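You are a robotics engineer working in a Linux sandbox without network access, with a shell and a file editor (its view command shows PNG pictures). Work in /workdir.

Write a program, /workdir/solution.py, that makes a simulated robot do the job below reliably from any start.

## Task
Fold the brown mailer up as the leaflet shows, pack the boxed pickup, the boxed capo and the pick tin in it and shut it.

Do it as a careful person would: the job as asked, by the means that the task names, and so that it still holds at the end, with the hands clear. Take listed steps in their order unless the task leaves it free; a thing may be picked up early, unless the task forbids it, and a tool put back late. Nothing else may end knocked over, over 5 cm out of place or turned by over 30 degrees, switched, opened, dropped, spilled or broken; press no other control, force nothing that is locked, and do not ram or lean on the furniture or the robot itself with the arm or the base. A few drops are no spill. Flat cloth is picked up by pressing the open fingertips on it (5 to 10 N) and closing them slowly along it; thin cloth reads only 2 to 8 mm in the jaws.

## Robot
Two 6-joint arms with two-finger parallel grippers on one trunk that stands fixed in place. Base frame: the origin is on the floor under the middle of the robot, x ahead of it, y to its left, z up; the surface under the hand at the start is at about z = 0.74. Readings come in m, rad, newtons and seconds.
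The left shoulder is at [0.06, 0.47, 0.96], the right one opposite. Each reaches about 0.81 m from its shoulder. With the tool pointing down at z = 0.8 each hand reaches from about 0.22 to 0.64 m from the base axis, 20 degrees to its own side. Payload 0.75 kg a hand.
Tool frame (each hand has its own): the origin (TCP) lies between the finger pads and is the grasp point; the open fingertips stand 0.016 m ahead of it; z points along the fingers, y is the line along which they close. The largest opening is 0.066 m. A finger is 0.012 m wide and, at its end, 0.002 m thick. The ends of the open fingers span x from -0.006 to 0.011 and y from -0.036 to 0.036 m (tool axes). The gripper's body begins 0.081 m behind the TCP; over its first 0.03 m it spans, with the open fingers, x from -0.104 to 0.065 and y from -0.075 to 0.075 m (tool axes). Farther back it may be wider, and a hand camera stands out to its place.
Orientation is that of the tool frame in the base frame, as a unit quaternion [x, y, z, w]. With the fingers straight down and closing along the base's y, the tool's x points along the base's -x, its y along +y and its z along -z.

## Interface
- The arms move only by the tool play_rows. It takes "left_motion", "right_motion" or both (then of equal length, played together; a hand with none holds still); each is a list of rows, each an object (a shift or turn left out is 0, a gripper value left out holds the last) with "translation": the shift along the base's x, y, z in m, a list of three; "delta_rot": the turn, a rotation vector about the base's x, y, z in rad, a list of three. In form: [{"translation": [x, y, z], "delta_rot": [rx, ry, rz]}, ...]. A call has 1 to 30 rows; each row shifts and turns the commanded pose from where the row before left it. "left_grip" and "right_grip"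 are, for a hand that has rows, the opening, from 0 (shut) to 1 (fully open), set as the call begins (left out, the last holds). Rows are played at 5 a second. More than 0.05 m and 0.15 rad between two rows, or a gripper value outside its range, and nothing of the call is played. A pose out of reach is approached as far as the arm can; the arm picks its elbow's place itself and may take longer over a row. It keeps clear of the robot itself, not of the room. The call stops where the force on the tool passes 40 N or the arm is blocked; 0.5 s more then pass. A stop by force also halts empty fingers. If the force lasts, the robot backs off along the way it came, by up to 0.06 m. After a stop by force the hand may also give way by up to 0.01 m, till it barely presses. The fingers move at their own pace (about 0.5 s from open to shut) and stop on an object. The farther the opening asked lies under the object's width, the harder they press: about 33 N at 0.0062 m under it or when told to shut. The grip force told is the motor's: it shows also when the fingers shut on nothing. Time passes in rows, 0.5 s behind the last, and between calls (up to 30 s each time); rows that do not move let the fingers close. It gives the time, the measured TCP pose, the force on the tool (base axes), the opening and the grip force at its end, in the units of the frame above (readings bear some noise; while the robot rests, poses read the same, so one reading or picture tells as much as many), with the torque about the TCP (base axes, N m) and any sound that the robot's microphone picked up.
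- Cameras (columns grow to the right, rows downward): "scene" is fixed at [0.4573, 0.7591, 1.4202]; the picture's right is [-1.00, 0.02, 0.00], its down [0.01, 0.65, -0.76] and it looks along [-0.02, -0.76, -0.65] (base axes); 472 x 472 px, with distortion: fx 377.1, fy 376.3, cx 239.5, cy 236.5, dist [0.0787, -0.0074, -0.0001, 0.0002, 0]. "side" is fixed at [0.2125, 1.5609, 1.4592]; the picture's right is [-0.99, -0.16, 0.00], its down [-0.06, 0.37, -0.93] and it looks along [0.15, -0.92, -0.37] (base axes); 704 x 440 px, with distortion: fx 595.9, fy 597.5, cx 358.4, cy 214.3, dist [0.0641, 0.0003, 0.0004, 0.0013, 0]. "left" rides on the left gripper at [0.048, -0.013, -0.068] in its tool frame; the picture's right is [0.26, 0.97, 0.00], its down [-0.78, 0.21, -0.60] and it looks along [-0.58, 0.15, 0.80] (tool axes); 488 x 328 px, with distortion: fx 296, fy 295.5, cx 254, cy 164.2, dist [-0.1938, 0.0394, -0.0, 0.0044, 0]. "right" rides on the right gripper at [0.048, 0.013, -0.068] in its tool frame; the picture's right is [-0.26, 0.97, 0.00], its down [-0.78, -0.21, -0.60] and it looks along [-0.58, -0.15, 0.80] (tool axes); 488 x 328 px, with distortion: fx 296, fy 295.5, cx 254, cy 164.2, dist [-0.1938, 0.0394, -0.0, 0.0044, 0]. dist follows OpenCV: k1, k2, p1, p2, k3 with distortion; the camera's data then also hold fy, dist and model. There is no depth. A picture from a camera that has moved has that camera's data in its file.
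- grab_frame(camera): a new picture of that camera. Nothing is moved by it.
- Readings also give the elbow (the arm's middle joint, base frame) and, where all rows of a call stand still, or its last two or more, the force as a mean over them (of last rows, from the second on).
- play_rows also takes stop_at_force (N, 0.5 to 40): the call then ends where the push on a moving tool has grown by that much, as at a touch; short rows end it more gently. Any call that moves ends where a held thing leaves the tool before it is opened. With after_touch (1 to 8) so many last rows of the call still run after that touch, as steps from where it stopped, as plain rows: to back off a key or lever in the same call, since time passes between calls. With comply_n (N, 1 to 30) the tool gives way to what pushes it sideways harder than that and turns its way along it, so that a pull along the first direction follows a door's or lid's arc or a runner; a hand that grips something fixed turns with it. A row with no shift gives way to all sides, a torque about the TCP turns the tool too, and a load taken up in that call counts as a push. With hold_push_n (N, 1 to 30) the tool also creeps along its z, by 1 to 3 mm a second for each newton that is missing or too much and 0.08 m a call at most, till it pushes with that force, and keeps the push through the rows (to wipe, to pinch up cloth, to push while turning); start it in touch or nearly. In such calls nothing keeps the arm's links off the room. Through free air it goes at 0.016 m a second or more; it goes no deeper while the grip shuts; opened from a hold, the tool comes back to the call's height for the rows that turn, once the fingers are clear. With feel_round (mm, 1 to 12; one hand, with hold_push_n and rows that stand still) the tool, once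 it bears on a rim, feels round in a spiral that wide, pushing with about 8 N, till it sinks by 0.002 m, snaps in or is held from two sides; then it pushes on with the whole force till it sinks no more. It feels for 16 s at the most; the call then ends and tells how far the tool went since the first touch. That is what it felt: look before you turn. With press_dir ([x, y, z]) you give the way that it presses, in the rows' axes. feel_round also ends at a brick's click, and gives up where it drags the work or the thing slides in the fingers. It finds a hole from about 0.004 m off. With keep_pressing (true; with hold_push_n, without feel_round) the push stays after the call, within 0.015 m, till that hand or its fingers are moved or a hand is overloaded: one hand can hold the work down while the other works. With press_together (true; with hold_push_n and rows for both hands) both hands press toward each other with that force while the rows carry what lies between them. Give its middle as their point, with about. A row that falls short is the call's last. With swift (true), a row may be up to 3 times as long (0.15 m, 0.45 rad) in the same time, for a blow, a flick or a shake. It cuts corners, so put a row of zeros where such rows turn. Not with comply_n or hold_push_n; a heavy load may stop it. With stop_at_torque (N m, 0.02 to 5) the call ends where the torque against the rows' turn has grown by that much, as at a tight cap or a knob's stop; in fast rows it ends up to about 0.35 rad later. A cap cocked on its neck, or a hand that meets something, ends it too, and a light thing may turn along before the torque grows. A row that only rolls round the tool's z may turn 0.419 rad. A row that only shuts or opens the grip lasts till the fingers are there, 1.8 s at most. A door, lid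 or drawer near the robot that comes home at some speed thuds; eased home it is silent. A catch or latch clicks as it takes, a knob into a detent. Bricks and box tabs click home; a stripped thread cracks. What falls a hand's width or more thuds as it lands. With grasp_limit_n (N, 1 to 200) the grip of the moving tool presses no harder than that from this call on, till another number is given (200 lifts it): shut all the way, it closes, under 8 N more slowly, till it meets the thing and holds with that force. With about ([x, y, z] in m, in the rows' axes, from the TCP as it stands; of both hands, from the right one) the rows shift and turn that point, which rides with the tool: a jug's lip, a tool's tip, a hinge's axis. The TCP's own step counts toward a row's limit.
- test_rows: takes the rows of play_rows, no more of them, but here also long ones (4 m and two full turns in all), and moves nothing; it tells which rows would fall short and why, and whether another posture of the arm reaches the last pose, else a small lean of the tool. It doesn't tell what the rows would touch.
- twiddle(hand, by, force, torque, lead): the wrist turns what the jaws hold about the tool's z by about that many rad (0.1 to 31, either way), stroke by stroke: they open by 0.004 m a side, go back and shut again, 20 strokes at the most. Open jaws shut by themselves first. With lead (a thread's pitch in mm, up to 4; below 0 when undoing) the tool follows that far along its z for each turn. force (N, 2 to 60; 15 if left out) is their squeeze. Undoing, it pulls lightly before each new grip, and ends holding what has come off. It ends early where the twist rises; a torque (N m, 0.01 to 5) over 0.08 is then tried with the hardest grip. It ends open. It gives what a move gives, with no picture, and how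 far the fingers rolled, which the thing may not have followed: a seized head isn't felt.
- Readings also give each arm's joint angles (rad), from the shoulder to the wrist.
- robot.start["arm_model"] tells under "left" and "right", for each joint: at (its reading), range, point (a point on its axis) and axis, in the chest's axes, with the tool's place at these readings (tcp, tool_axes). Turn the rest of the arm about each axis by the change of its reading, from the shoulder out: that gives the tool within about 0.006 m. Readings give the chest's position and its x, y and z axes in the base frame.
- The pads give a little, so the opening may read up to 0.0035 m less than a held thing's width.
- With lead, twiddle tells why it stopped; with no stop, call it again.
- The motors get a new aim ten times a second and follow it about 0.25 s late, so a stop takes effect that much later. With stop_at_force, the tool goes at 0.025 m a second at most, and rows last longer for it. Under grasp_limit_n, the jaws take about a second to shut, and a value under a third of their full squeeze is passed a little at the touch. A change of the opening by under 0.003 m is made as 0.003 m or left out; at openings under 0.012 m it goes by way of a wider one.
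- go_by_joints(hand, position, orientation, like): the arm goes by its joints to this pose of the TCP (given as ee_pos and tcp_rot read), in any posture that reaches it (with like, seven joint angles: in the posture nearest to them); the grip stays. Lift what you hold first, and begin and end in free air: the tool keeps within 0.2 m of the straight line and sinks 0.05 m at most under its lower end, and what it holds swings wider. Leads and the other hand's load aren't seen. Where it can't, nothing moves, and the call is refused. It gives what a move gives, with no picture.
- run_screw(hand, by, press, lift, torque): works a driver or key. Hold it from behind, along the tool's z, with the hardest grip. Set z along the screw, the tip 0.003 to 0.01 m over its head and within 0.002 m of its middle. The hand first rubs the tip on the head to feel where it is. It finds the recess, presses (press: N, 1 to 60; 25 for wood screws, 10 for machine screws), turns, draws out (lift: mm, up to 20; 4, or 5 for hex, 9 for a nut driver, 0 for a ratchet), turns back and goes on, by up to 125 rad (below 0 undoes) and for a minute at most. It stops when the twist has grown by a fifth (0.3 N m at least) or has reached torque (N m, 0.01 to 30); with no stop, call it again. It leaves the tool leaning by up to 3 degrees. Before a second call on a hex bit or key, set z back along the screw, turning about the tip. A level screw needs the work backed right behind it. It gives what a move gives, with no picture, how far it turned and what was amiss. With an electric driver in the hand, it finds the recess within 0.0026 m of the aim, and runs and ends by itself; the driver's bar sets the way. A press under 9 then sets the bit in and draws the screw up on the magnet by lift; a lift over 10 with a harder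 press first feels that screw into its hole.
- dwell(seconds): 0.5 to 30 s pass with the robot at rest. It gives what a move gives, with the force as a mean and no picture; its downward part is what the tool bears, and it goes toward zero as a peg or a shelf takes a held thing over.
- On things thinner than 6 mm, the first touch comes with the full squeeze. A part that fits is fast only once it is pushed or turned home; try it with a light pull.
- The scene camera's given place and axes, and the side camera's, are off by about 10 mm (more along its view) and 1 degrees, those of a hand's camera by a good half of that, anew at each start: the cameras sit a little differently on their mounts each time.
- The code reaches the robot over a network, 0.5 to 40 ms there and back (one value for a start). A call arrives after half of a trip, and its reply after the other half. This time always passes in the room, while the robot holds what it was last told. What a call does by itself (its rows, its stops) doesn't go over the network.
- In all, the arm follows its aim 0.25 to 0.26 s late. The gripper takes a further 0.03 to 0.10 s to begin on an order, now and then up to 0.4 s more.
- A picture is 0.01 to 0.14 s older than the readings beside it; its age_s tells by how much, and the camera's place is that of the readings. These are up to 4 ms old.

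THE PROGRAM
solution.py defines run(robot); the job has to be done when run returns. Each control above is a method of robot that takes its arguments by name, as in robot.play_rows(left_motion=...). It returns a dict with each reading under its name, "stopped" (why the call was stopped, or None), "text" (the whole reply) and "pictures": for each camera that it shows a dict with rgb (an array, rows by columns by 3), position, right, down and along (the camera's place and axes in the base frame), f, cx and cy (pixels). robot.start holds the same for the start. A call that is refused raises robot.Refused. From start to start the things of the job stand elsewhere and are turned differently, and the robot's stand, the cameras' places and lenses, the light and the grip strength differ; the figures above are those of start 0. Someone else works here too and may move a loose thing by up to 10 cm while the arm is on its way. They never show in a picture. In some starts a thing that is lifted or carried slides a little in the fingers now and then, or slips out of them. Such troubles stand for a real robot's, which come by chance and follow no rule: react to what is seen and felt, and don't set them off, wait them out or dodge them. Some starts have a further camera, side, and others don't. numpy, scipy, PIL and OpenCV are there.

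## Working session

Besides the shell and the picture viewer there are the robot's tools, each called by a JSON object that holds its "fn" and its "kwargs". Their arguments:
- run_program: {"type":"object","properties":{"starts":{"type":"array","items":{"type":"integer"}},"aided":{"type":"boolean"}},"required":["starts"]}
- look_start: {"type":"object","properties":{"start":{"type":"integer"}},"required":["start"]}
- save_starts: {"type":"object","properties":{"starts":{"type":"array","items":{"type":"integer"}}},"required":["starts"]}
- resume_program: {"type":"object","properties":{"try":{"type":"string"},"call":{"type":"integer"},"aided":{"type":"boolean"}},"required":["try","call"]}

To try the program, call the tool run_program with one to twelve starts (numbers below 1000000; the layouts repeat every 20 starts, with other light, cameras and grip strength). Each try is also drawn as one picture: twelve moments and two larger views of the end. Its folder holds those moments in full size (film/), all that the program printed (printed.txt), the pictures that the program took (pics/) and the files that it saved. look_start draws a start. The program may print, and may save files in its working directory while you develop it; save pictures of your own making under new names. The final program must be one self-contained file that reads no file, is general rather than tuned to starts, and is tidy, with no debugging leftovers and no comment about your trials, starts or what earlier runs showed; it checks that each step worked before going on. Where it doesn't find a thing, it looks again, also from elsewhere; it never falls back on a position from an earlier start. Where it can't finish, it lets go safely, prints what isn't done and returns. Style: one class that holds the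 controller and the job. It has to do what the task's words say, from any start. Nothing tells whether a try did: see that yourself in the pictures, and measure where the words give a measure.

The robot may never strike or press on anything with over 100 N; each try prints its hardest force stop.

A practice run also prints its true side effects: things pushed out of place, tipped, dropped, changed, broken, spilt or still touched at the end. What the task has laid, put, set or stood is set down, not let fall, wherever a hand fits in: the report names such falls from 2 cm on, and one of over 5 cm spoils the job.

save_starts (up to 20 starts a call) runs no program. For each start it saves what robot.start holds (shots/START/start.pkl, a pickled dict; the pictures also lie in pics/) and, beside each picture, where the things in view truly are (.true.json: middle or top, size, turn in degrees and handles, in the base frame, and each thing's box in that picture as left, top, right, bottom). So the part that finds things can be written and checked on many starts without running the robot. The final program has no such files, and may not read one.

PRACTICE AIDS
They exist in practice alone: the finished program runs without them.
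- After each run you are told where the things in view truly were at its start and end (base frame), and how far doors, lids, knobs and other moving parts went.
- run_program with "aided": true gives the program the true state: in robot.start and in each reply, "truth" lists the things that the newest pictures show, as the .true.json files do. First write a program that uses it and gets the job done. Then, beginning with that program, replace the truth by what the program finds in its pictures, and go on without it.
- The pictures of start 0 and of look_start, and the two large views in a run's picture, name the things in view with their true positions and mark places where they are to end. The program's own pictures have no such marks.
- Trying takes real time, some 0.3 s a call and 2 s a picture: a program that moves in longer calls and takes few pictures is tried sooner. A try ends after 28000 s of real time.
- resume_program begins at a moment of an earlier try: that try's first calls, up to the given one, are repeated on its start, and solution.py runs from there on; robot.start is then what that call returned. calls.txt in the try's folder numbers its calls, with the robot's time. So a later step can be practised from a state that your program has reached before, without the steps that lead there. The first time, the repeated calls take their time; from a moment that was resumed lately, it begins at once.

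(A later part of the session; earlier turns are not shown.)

View /workdir/tmp/a.png

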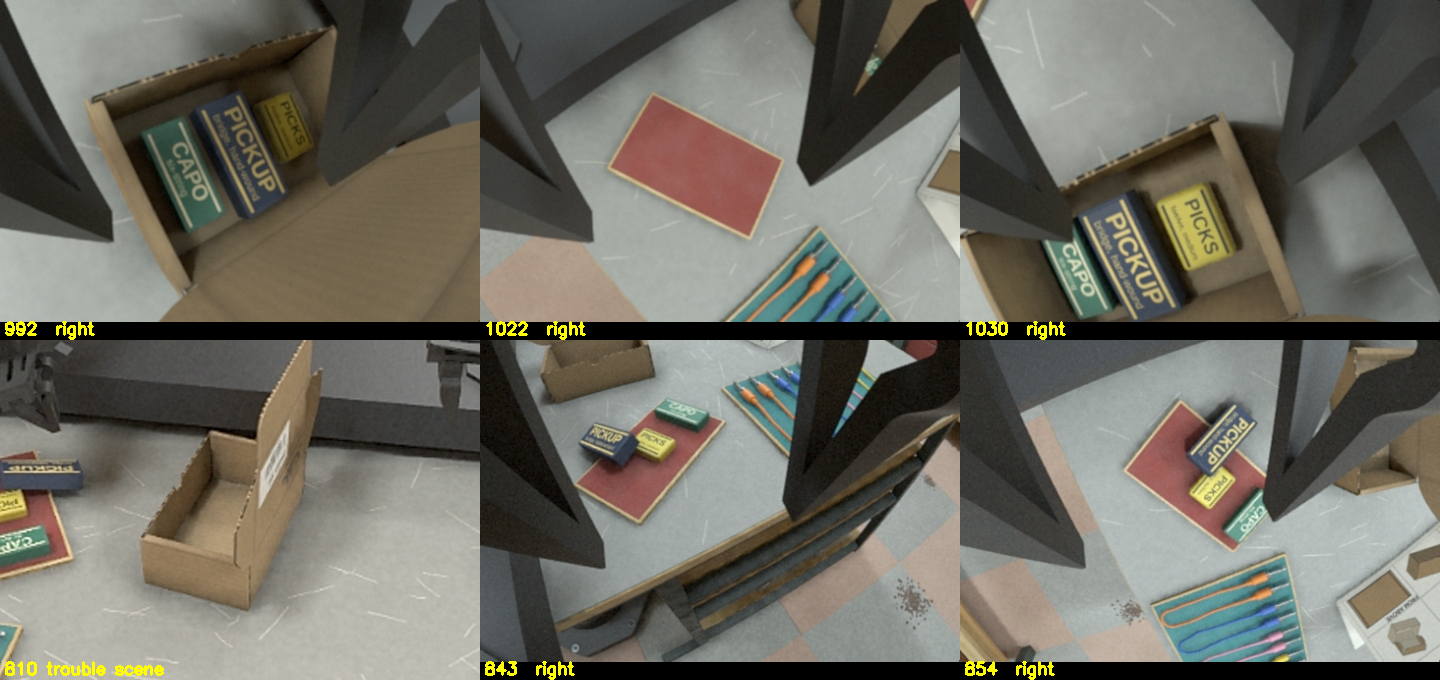

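```bash
cd /workdir; wc -l src/*.py d2/devsub*; cat src/a_head.py
```

```text
  149 src/a2_sight.py
  223 src/a_head.py
  358 src/b2_see.py
  259 src/b_arm.py
  413 src/c_ops.py
  299 src/d_job.py
  115 d2/devsub.py
 1816 total
"""Fold a roll-end mailer from its flat blank, pack three goods in it and shut it.

Lengths are in mm and angles in degrees, but joint angles in rad. A pose is a 4 x 4 matrix; a hand's
pose has the tool's axes and its origin between the fingertips. The mailer's frame lies on the table
under the middle of its floor, with y toward the lid.
"""
import functools
import itertools
import re

import cv2
import numpy as np
from scipy.ndimage import map_coordinates
from scipy.optimize import least_squares
from scipy.spatial import cKDTree
from scipy.spatial.transform import Rotation

X, Y, UP = np.eye(3)
HANDS = ('left', 'right')
SIDE = {'left': -1, 'right': 1}
OTHER = {'left': 'right', 'right': 'left'}
TABLE = 740.0
OPEN = 66.0
PACK_SLANT = 19
SHUT_SLANT = 12
BOARD = 9.0
SPRING_BACK = 0.57
TRIES = 4

# Where the mailer has to lie for the hands to reach each part of it: x, y and turn.
FLAT_SPOT = 277, 210, -106
HOOK_SPOT = 293, 228, -93
TURNING_SPOT = 345, 205, -52
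FRONT_SPOT = 366, 146, -8
BACK_SPOT = 390, 126, -7
RIGHT_EAR_SPOT = 322, 180, -76
RIGHT_WALL_SPOT = 406, 150, -52
LEFT_EAR_SPOT = 440, 110, -60
LEFT_WALL_SPOT = 430, 114, -105
PACK_SPOT = 354, 86, -12
SHUT_SPOT = 388, 128, -92
DRAG_POINTS = [(x, y, 3) for y, half in ((-25, 210), (30, 210), (95, 130), (190, 120)) for x in np.linspace(-half, half, 7)]

# The goods: size, tint (the logarithms of red and of blue over green, and their spread) and place along the mailer.
GOODS = {'boxed pickup': ((100, 45, 22), ((-0.12, 0.34), 0.24), 3),
         'boxed capo': ((85, 36, 18), ((-0.46, -0.15), 0.2), 56),
         'pick tin': ((60, 42, 16), ((0.1, -0.78), 0.3), -53)}
GOODS_AREAS = (390, -200), (500, -130), (310, -260), (330, -70), (460, -280), (360, 80), (390, -200)


class Trouble(Exception):
    """A step did not work."""


def unit(v):
    v = np.asarray(v, float)
    return v / np.linalg.norm(v, axis=-1, keepdims=True)


def cos_sin(angle):
    return np.cos(np.radians(angle)), np.sin(np.radians(angle))


def pose_of(rot=np.eye(3), origin=(0, 0, 0)):
    shape = np.broadcast_shapes(np.shape(rot)[:-2], np.shape(origin)[:-1])
    pose = np.zeros(shape + (4, 4))
    pose[..., :3, :3], pose[..., :3, 3], pose[..., 3, 3] = rot, origin, 1
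    return pose


def shift(*by):
    return pose_of(origin=np.asarray(by[0] if len(by) == 1 else by, float))


def spin(axis, angle, about=(0, 0, 0)):
    """The turn by an angle about a line."""
    c, s = cos_sin(np.asarray(angle)[..., None, None])
    cross = np.cross(np.eye(3), unit(axis))
    rot = np.eye(3) + s * cross + (1 - c) * cross @ cross
    return pose_of(rot, np.asarray(about, float) - rot @ np.asarray(about, float))


def apply(pose, points):
    return np.asarray(points, float) @ np.swapaxes(pose[..., :3, :3], -1, -2) + (
        pose[..., None, :3, 3] if pose.ndim > 2 else pose[:3, 3])


def inverse(pose):
    return np.linalg.inv(pose)


def turn_between(a, b):
    return Rotation.from_matrix(b[:3, :3] @ a[:3, :3].T).as_rotvec()


def blend(a, b, part):
    rot = Rotation.from_rotvec(turn_between(a, b) * part).as_matrix() @ a[:3, :3]
    return pose_of(rot, a[:3, 3] + part * (b[:3, 3] - a[:3, 3]))


def on_table(x, y, yaw):
    return shift(np.stack([x, y, np.full(np.shape(x), TABLE)], -1)) @ spin(UP, yaw)


def spot_of(pose):
    return np.array([pose[0, 3], pose[1, 3], np.degrees(np.arctan2(pose[1, 0], pose[0, 0]))])


def hand_pose(tip, camera, lean=0, toward=0):
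    """Fingers down with the camera's side at one bearing, then leant toward another."""
    x = np.array([*cos_sin(camera), 0])
    upright = pose_of(np.c_[x, np.cross(-UP, x), -UP])
    return shift(tip) @ spin([*cos_sin(toward + 90), 0], lean) @ upright


# The blank: for each panel its parent, a point of its crease, the way it points and its outline.
def oblong(x0, x1, y0, y1):
    return [(x0, y0), (x1, y0), (x1, y1), (x0, y1)]


def cut_out():
    ear = [(100, 64.3), (153.5, 64.3), (158.5, 69), (158.5, 113), (133, 126), (100, 128.3)]
    wing = [(92.8, 133), (102, 134.5), (112, 138.7), (122, 145.5), (132, 155.5), (143, 169), (153, 183.5),
            (153, 222.3), (92.8, 243.5)]
    tuck = [(88, 250.2), (87.6, 292), (85.3, 301), (80, 308), (71, 312.3)]
    panels = {
        'floor': (None, (0, 61.6), (0, -1), oblong(-103.2, 103.2, -61.6, 61.6)),
        'front': ('floor', (0, -61.6), (0, -1), oblong(-100, 100, -130.7, -61.6)),
        'back': ('floor', (0, 61.6), (0, 1), oblong(-100, 100, 61.6, 130.5)),
        'lid': ('back', (0, 130.5), (0, 1), oblong(-92.8, 92.8, 130.5, 250.2)),
        'tuck': ('lid', (0, 250.2), (0, 1), tuck + [(-x, y) for x, y in tuck[::-1]])}
    for name, side in SIDE.items():
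        for part, parent, crease, outline in (
                ('front ear', 'front', 100, np.multiply(ear, (1, -1))), ('back ear', 'back', 100, ear),
                ('wing', 'lid', 92.8, wing), ('outer', 'floor', 103.2, oblong(103.2, 172.6, -63, 63)),
                ('top', name + ' outer', 172.6, oblong(172.6, 179.1, -58.6, 58.6)),
                ('inner', name + ' top', 179.1, [(179.1, -58.5), (247.3, -56.2), (247.3, 56.2), (179.1, 58.5)])):
            panels[f'{name} {part}'] = parent, (side * crease, 0), (side, 0), np.multiply(outline, (side, 1))
    return panels


def grid(low, high, step):
    axes = [np.linspace(a, b, int(np.ceil((b - a) / c)) + 1) for a, b, c in np.broadcast(low, high, step)]
    return np.stack(np.meshgrid(*axes), -1).reshape(-1, len(axes))


def fill(outline):
    """Points spread over a panel."""
    outline = np.array(outline, np.float32)
    inside = [p for p in grid(outline.min(0), outline.max(0), 9) if cv2.pointPolygonTest(outline, p, True) > -2]
    return np.c_[inside, np.full(len(inside), CARD / 2)]


def branch(name):
    """The numbers of a panel and of all that hang on it."""
    return [list(PANELS).index(name)] + [number for child in PANELS if PANELS[child][0] == name for number in branch(child)]


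BLOCK = grid((-0.5, -0.5, 0), (0.5, 0.5, 1), (0.25, 0.25, 1))
CARD = 3.0
PANELS = cut_out()
BRANCHES = {name: branch(name) for name in PANELS}
PANEL_POINTS = {name: fill(panel[3]) for name, panel in PANELS.items()}


def crease(name, angle):
    """What folding a panel by an angle does to it, in the axes of the flat blank."""
    _, point, way, _ = PANELS[name]
    return spin(np.cross([*way, 0], UP), angle, [*point, CARD / 2])


def panel_poses(folds):
    poses = {None: np.eye(4)}
    for name, (parent, *_) in PANELS.items():
        poses[name] = poses[parent] @ crease(name, folds[name]) if folds.get(name) else poses[parent]
    return poses


@functools.lru_cache(64)
def stacked_poses(angles):
    poses = panel_poses(dict(zip(PANELS, angles)))
    return np.array([poses[name] for name in PANELS])


def grip_at(x, y, bearing, camera):
    """A pinch on the flat blank: the fingers point along a bearing, the camera to their left (1) or right (-1)."""
    along = np.array([*cos_sin(bearing), 0])
    side = camera * np.cross(UP, along)
    return pose_of(np.c_[side, np.cross(along, side), along], (x, y, CARD / 2))


LOW_EAR_GRIP, MIDDLE_EAR_GRIP, HIGH_EAR_GRIP = grip_at(-132, 96, -8, -1), grip_at(-134, 84, -60, 1), grip_at(-134, 96, -65, 1)

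# The arms: waist, shoulder, elbow, forearm roll, wrist pitch and wrist roll.
TCP_TO_TIP = shift(2.5, 0, 16)
WRIST_TO_TOOL = np.array([[0, 0, 1.0], [0, 1, 0], [-1, 0, 0]])
JOINT_STIFFNESS = np.array([75, 265, 227, 14, 37, 14.0]) * 1000
JOINT_SAG = np.array([0, 0.042, 0.021, 0.07, 0.055, 0]) / 1000
JOINT_FRICTION = np.array([0.0028, 0, 0.0073, 0.0027, 0.0034, 0.003])
SHOULDER_FRICTION = 0.03 / 1000
BEYOND_REACH = -0.1
PLATFORM_EDGE, PLATFORM_TOP = 180, 833
GRIPPER_BLOCKS = np.array([((-27, -76, -118), (23, 76, -91)), ((35, -34, -108), (60, 34, -84)),
                           ((-118, -30, -153), (-27, 30, -106)), ((-35, -35, -246), (30, 35, -118))], float)
GRIPPER_CORNERS = np.array([(x, y, z) for block in GRIPPER_BLOCKS
                            for x in block[:, 0] for y in block[:, 1] for z in block[:, 2]])

GRIPPER_BODY = np.vstack([grid(*block, 18) for block in GRIPPER_BLOCKS])
CLEARANCE = 24
ARM_ERRORS = np.r_[np.radians([1, 1, 1, 2, 2, 1.5]), 8, 8, 8, np.radians([1, 1, 1])]
CAMERA_SHAKE = np.r_[0.7, 0.7, 0.7, np.radians([0.2, 0.2, 0.2])]
EDGE_NOISE = 1.5
GREATEST_FOLDS = {'floor': 55, 'outer': 50, 'back': 94, 'lid': 94}
SPOT_SPREAD = np.array([8, 8, 3.0])
SEARCH_SPAN = np.array([132, 168, 49])
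BARE_TABLE = (195, -110), (640, 540)
FREE_SPACE = np.array([(1, 0, 530), (1, 0.7, 770)])


def gripper_points(width):
    fingers = [(x * (6 + back / 3), side * (width / 2 + outer * back * 0.3), -back)
               for back in range(0, 73, 12) for x in (-1, 1) for side in (-1, 1) for outer in (0, 1)]
    return np.vstack([GRIPPER_BODY, fingers])
```

```bash
cd /workdir; cat src/b_arm.py; cat mk.sh; cat tmp/ed.py
```

```text
class MailerPacker:
    """The controller of both arms, and the job."""

    def __init__(self, robot):
        self.robot = robot
        self.reading = robot.start
        self.shoulder, self.links, self.limits = {}, {}, {}
        for hand in HANDS:
            self.read_arm_model(hand, robot.start['arm_model'][hand])
        self.mount = {hand: inverse(self.read_pose(hand)) @ camera_of(robot.start['pictures'][hand]) for hand in HANDS}
        self.errors = {hand: np.zeros(12) for hand in HANDS}
        self.push = {hand: np.zeros(3) for hand in HANDS}
        self.sent, self.goal, self.aim, self.lag = {}, {}, {}, {}
        self.pinching, self.adrift, self.unsure, self.latched = set(), set(), set(), set()
        self.clicks, self.picked_at, self.packed = 0, None, False
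        self.blind = {hand: 1.0 * (brightness_of(robot.start['pictures'][hand]['rgb']) < 0.42) for hand in HANDS}
        self.table_tint = np.zeros(2)
        self.random = np.random.default_rng(0)
        self.seen, self.box = None, on_table(*FLAT_SPOT)
        self.folds = dict.fromkeys(PANELS, 0.0)

    # ---- kinematics

    def read_arm_model(self, hand, model):
        chest = np.array(self.reading['chest position']) * 1000
        points = np.array(model['point']) * 1000 + chest
        tcp = np.array(model['tcp']) * 1000 + chest
        self.shoulder[hand] = points[1]
        self.links[hand] = np.linalg.norm([points[3] - points[1], points[5] - points[3], tcp - points[5]], axis=1)
        tool = Rotation.from_matrix(np.transpose(model['tool_axes'])).as_matrix()
        zero = self.joints(hand, pose_of(tool, tcp) @ TCP_TO_TIP) - np.delete(model['at'], 2)
        self.limits[hand] = np.delete(model['range'], 2, axis=0) + (zero * [0, 1, 1, 0, 0, 0])[:, None]

    def joints(self, hand, pose):
        """The joint angles for poses of the fingertips; the elbow's is negative out of reach."""
        upper, fore, tool = self.links[hand]
        wrist = (pose @ inverse(TCP_TO_TIP))[..., :3, 3] - tool * pose[..., :3, 2] - self.shoulder[hand]
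        far = np.linalg.norm(wrist, axis=-1)
        bend = np.arccos(np.clip((far ** 2 - upper ** 2 - fore ** 2) / (2 * upper * fore), -1, 1))
        waist = np.arctan2(wrist[..., 1], wrist[..., 0])
        dip = -np.arcsin(wrist[..., 2] / far) - np.arctan2(fore * np.sin(bend), upper + fore * np.cos(bend))
        forearm = spin(UP, np.degrees(waist)) @ spin(Y, np.degrees(dip + bend))
        m = np.swapaxes(forearm[..., :3, :3], -1, -2) @ pose[..., :3, :3] @ WRIST_TO_TOOL.T
        return np.stack([waist, dip, bend - np.maximum(0, far - upper - fore) / 100,
                         np.arctan2(m[..., 1, 0], -m[..., 2, 0]), np.arccos(np.clip(m[..., 0, 0], -1, 1)),
                         np.arctan2(m[..., 0, 1], m[..., 0, 2])], -1)

    def chain(self, hand, joints):
        """The pose of the fingertips, and each joint's axis and place."""
        rot, place, axes, places = np.eye(3), self.shoulder[hand], [], []
        upper, fore, tool = self.links[hand]
        for axis, angle, length in zip((UP, Y, Y, X, Y, X), joints, (0, upper, fore, 0, 0, tool)):
            axes.append(rot @ axis)
            places.append(place)
            rot = rot @ cv2.Rodrigues(axis * angle)[0]
            place = place + length * rot[:, 0]
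        return pose_of(rot @ WRIST_TO_TOOL, place) @ TCP_TO_TIP, np.array(axes), np.array(places)

    def slack(self, hand, poses):
        """How much room (about in rad) a run of poses leaves to the arm's limits and to its platform."""
        q = self.joints(hand, poses)
        q[..., 5] = np.unwrap(q[..., 5], axis=-1)
        low, high = self.limits[hand].T
        corners = apply(poses, GRIPPER_CORNERS)
        platform = np.maximum(corners[..., 0] - PLATFORM_EDGE, corners[..., 2] - PLATFORM_TOP).min(-1)
        return np.min([high[1] - q[..., 1], (q[..., 2] - 0.25) / 2, high[2] - q[..., 2], 2.4 - abs(q[..., 3]),
                       high[4] - q[..., 4], q[..., 4] - 0.1, high[5] - abs(q[..., 5]), (platform - 12) / 200],
                      axis=(0, -1))

    # ---- readings

    def read_pose(self, hand):
        rot = Rotation.from_quat(self.reading[hand + '_tcp_rot']).as_matrix()
        return pose_of(rot, np.array(self.reading[hand + '_ee_pos']) * 1000) @ TCP_TO_TIP

    def read_joints(self, hand):
        return self.joints(hand, self.read_pose(hand))

    def tip(self, hand):
        """Where the fingertips truly are."""
        return self.chain(hand, self.read_joints(hand) + self.errors[hand][:6])[0]

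    def shortfall(self, hand):
        return (self.goal[hand] - self.tip(hand))[:3, 3]

    def width(self, hand):
        return self.reading[hand + '_gripper_width'] * 1000

    def call(self, control, **arguments):
        reply = getattr(self.robot, control)(**arguments)
        if 'left_ee_pos' in reply:
            self.reading = reply
        self.clicks += reply['text'].count('click')
        return reply

    def wait(self, seconds):
        self.call('dwell', seconds=seconds)

    # ---- motion

    def give(self, hand, joints):
        """Each joint's sag, the band in which its friction holds it, and its lever on the fingertips."""
        pose, axes, places = self.chain(hand, joints)
        weight = np.cross(axes, pose[:3, 3] - 116 * pose[:3, 2] - places)[:, 2]
        band = JOINT_FRICTION + SHOULDER_FRICTION * abs(weight) * np.eye(6)[1]
        return weight * JOINT_SAG, band, np.cross(axes, pose[:3, 3] - places)

    def resume(self, hand, sent=None):
        """Take up control of a hand from where it stands; after a stop, the robot has aimed it to stay there."""
        joints = self.read_joints(hand)
        sag, band, _ = self.give(hand, joints)
        sent = self.chain(hand, joints + sag)[0] if sent is None else sent
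        self.sent[hand], self.goal[hand], self.aim[hand] = sent, self.tip(hand), joints
        self.push[hand] = np.zeros(3)
        self.lag[hand] = np.clip((self.joints(hand, sent) - joints - sag) / band, -1, 1)

    def order(self, hand, pose, push):
        """The pose to send, so that the soft arm comes to a pose and pushes there with a force."""
        joints = self.joints(hand, pose) - self.errors[hand][:6]
        sag, band, levers = self.give(hand, joints)
        aim = joints + levers @ push / JOINT_STIFFNESS
        self.lag[hand] = np.clip(self.lag[hand] + (aim - self.aim[hand]) / 0.0012, -1, 1)
        self.goal[hand], self.aim[hand], self.push[hand] = pose, aim, push
        return self.chain(hand, aim + sag + band * self.lag[hand])[0]

    def rows_to(self, hand, pose, count):
        a, b = self.sent[hand] @ inverse(TCP_TO_TIP), pose @ inverse(TCP_TO_TIP)
        self.sent[hand] = pose
        return [{'translation': ((b - a)[:3, 3] / count / 1000).tolist(),
                 'delta_rot': (turn_between(a, b) / count).tolist()}] * count

    def steps_between(self, a, b, step, turn):
        return int(np.ceil(max(np.linalg.norm((b - a)[:3, 3]) / step,
                               np.degrees(np.linalg.norm(turn_between(a, b))) / turn, 1e-6)))

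    def move_hands(self, ways, step=25, turn=6, push=None, grip=None, squeeze=None, least=1):
        """Lead one hand or both through poses, of which each has as many; a push grows along the first leg."""
        plan = [{hand: (self.goal[hand], self.push[hand]) for hand in ways}]
        for leg in zip(*ways.values()):
            begin = plan[-1]
            count = max(least, *(self.steps_between(begin[hand][0], pose, step, turn) for hand, pose in zip(ways, leg)))
            for part in np.arange(1, count + 1) / count:
                plan.append({})
                for hand, pose in zip(ways, leg):
                    start, force = begin[hand]
                    pose = blend(start, pose, part)
                    if self.slack(hand, pose[None]) < BEYOND_REACH:
                        raise Trouble(f'the {hand} hand cannot reach {pose[:3, 3].round()}')
                    plan[-1][hand] = pose, force if push is None else force + part * (np.asarray(push, float) - force)
        jaws = {} if grip is None else {'grasp_limit_n': squeeze or 200, **{hand + '_grip': grip / OPEN for hand in ways}}
        self.play(plan[1:], jaws)

    def play(self, plan, jaws, tries=4):
        """Play a list of poses and pushes. Card that only brushes past the jaws does not end it."""
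        rows, places = {hand: [] for hand in plan[0]}, []
        for place, targets in enumerate(plan):
            orders = {hand: self.order(hand, *target) for hand, target in targets.items()}
            split = max(self.steps_between(self.sent[hand], pose, 46, 8.4) for hand, pose in orders.items())
            places += [place] * split
            for hand, pose in orders.items():
                rows[hand] += self.rows_to(hand, pose, split)
        for first in range(0, len(places), 30):
            motions = {hand + '_motion': rows[hand][first:first + 30] for hand in rows}
            stopped = self.call('play_rows', **motions, **jaws)['stopped']
            if stopped:
                pressing = {hand: (self.goal[hand], self.push[hand]) for hand in HANDS if hand not in rows and self.push[hand].any()}
                for hand in HANDS:
                    self.resume(hand)
                    self.adrift.add(hand)
                row = re.search(r'row (\d+).*left the tool', stopped)
                if not row or not tries or self.pinching & set(rows):
                    raise Trouble(f'the arm was stopped: {stopped}')
                for hand, (pose, push) in pressing.items():
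                    self.move(hand, pose, push=push, least=2)
                return self.play(plan[places[min(first + int(row[1]), len(places)) - 1]:], jaws, tries - 1)

    def move(self, hand, *way, **how):
        self.move_hands({hand: way or [self.goal[hand]]}, **how)

    def anchor(self, hand, pose, **how):
        """Send a pose outright, so that it is known exactly what the robot aims at."""
        tcp = pose @ inverse(TCP_TO_TIP)
        self.call('go_by_joints', hand=hand, position=(tcp[:3, 3] / 1000).tolist(),
                  orientation=Rotation.from_matrix(tcp[:3, :3]).as_quat().tolist(), **how)
        self.resume(hand, pose)
        self.adrift.discard(hand)

    def go_home(self, hand):
        self.anchor(hand, hand_pose((330, -300 * SIDE[hand], 950), 180))

    def raised(self, hand, pose, height):
        """A pose over the given one that the arm can take, leaning more toward its shoulder if it must."""
        high = shift(UP * max(0, TABLE + height - pose[2, 3])) @ pose
        axis = np.cross(UP, self.shoulder[hand] - high[:3, 3])
        tries = np.array([spin(axis, angle, high[:3, 3]) @ high for angle in (0, 5, -5, 10, -10, 15, 20, 30, 40)])
        return tries[np.argmax(np.minimum(self.slack(hand, tries[:, None]), 0.06))]

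    def route(self, hand, a, b, end):
        """Poses from here to an end by way of two others, turning the wrist the way that its joints allow."""
        qa, qb = self.joints(hand, a), self.joints(hand, b)
        count = max(int(abs(qb - qa).max() / 0.12) + 1, self.steps_between(a, b, 40, 90))
        across = [self.raised(hand, pose_of(self.chain(hand, qa + part * (qb - qa))[0][:3, :3], blend(a, b, part)[:3, 3]), 0)
                  for part in np.arange(1, count + 1) / count]
        return np.array([blend(self.goal[hand], a, part) for part in (0, 0.3, 0.6, 1)] + across
                        + [blend(b, end, part) for part in (0.4, 0.7, 1)])

    def arm_points(self, hand, pose, width):
        """Points spread over a gripper at a pose, and over its forearm."""
        _, _, places = self.chain(hand, self.joints(hand, pose))
        forearm = np.linspace(places[2], places[4], 20)[:, None] + 28 * np.vstack([np.eye(3), -np.eye(3)])
        return np.vstack([apply(pose, gripper_points(width)), forearm.reshape(-1, 3)])

    def card_points(self, **folds):
        poses = panel_poses({**self.folds, **folds})
        return np.vstack([apply(self.box @ poses[name], points) for name, points in PANEL_POINTS.items()])

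    def obstacles(self, hand):
        """The standing panels of the mailer, and the other arm."""
        card, other = self.card_points(), OTHER[hand]
        return cKDTree(np.vstack([card[card[:, 2] > TABLE + 12], self.arm_points(other, self.goal[other], self.width(other))]))

    def crowding(self, hand, poses, obstacles, width):
        """How much nearer to things and to the arm's limits a route comes than its two ends make necessary."""
        points = apply(poses, gripper_points(width))
        room = np.minimum(obstacles.query(points, distance_upper_bound=CLEARANCE)[0].min(1), CLEARANCE)
        room = np.minimum(room, points[:, :len(GRIPPER_BODY), 2].min(1) - TABLE)
        gone = np.cumsum(np.r_[0, np.linalg.norm(np.diff(points[:, 0], axis=0), axis=1)]) / 4
        short = 0
        for have, enough in ((room, CLEARANCE), (self.slack(hand, poses[:, None]) * 250, 12)):
            need = np.minimum(np.minimum(have[0] + gone, have[-1] + gone[-1] - gone), enough)
            short += (np.maximum(need - have - 2, 0) ** 2).sum()
        return short

    def travel(self, hand, pose, height=110, grip=None):
        """Go up, across and down to a pose, by a way round the mailer and the other hand."""
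        corners = self.raised(hand, self.goal[hand], height), self.raised(hand, pose, height)
        obstacles, width = self.obstacles(hand), max(self.width(hand), grip or 0)
        random, detour, least = np.random.default_rng(0), np.zeros((2, 6)), np.inf
        trial = detour
        for _ in range(160):
            trial[:, 2] = np.maximum(trial[:, 2], 0)
            poses = self.route(hand, *(pose_of(Rotation.from_rotvec(by[3:] / 200).as_matrix() @ corner[:3, :3], corner[:3, 3] + by[:3])
                                       for corner, by in zip(corners, trial)), pose)
            crowding = self.crowding(hand, poses, obstacles, width)
            if crowding + (trial ** 2).sum() / 2000 < least:
                least, detour, way = crowding + (trial ** 2).sum() / 2000, trial, poses
                if crowding < 4:
                    break
            trial = detour + random.normal(0, random.choice((12, 30)), (2, 6)) * (random.random((2, 6)) < 0.5)
        self.move(hand, *way[1:-3], step=40, turn=7.5, push=(0, 0, 0))
        if hand in self.adrift and not self.pinching and not self.push[OTHER[hand]].any() and self.slack(hand, self.sent[hand][None]) > 0.05:
            self.anchor(hand, self.sent[hand], like=list(self.reading[hand + '_joint angles']))
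        self.move(hand, pose, step=30, grip=grip)

    def park(self, hand):
        y = max(330, self.box[1, 3] + 270) if hand == 'left' else -280
        self.travel(hand, hand_pose((350, y, 930), 180), height=150)
(cat src/a_head.py src/a2_sight.py src/b_arm.py src/b2_see.py src/c_ops.py src/d_job.py d2/devsub.py; echo "$1") > solution.py
def sub(f,a,b,n=1):
    s=open(f).read();assert a in s,(f,a);open(f,'w').write(s.replace(a,b) if n==0 else s.replace(a,b,n))
def between(f,a,b,new):
    s=open(f).read();i=s.index(a);j=s.index(b,i) if b else len(s);open(f,'w').write(s[:i]+new+s[j:])
H,S,A,B,C,J,D='src/a_head.py','src/a2_sight.py','src/b_arm.py','src/b2_see.py','src/c_ops.py','src/d_job.py','d2/devsub.py'
```

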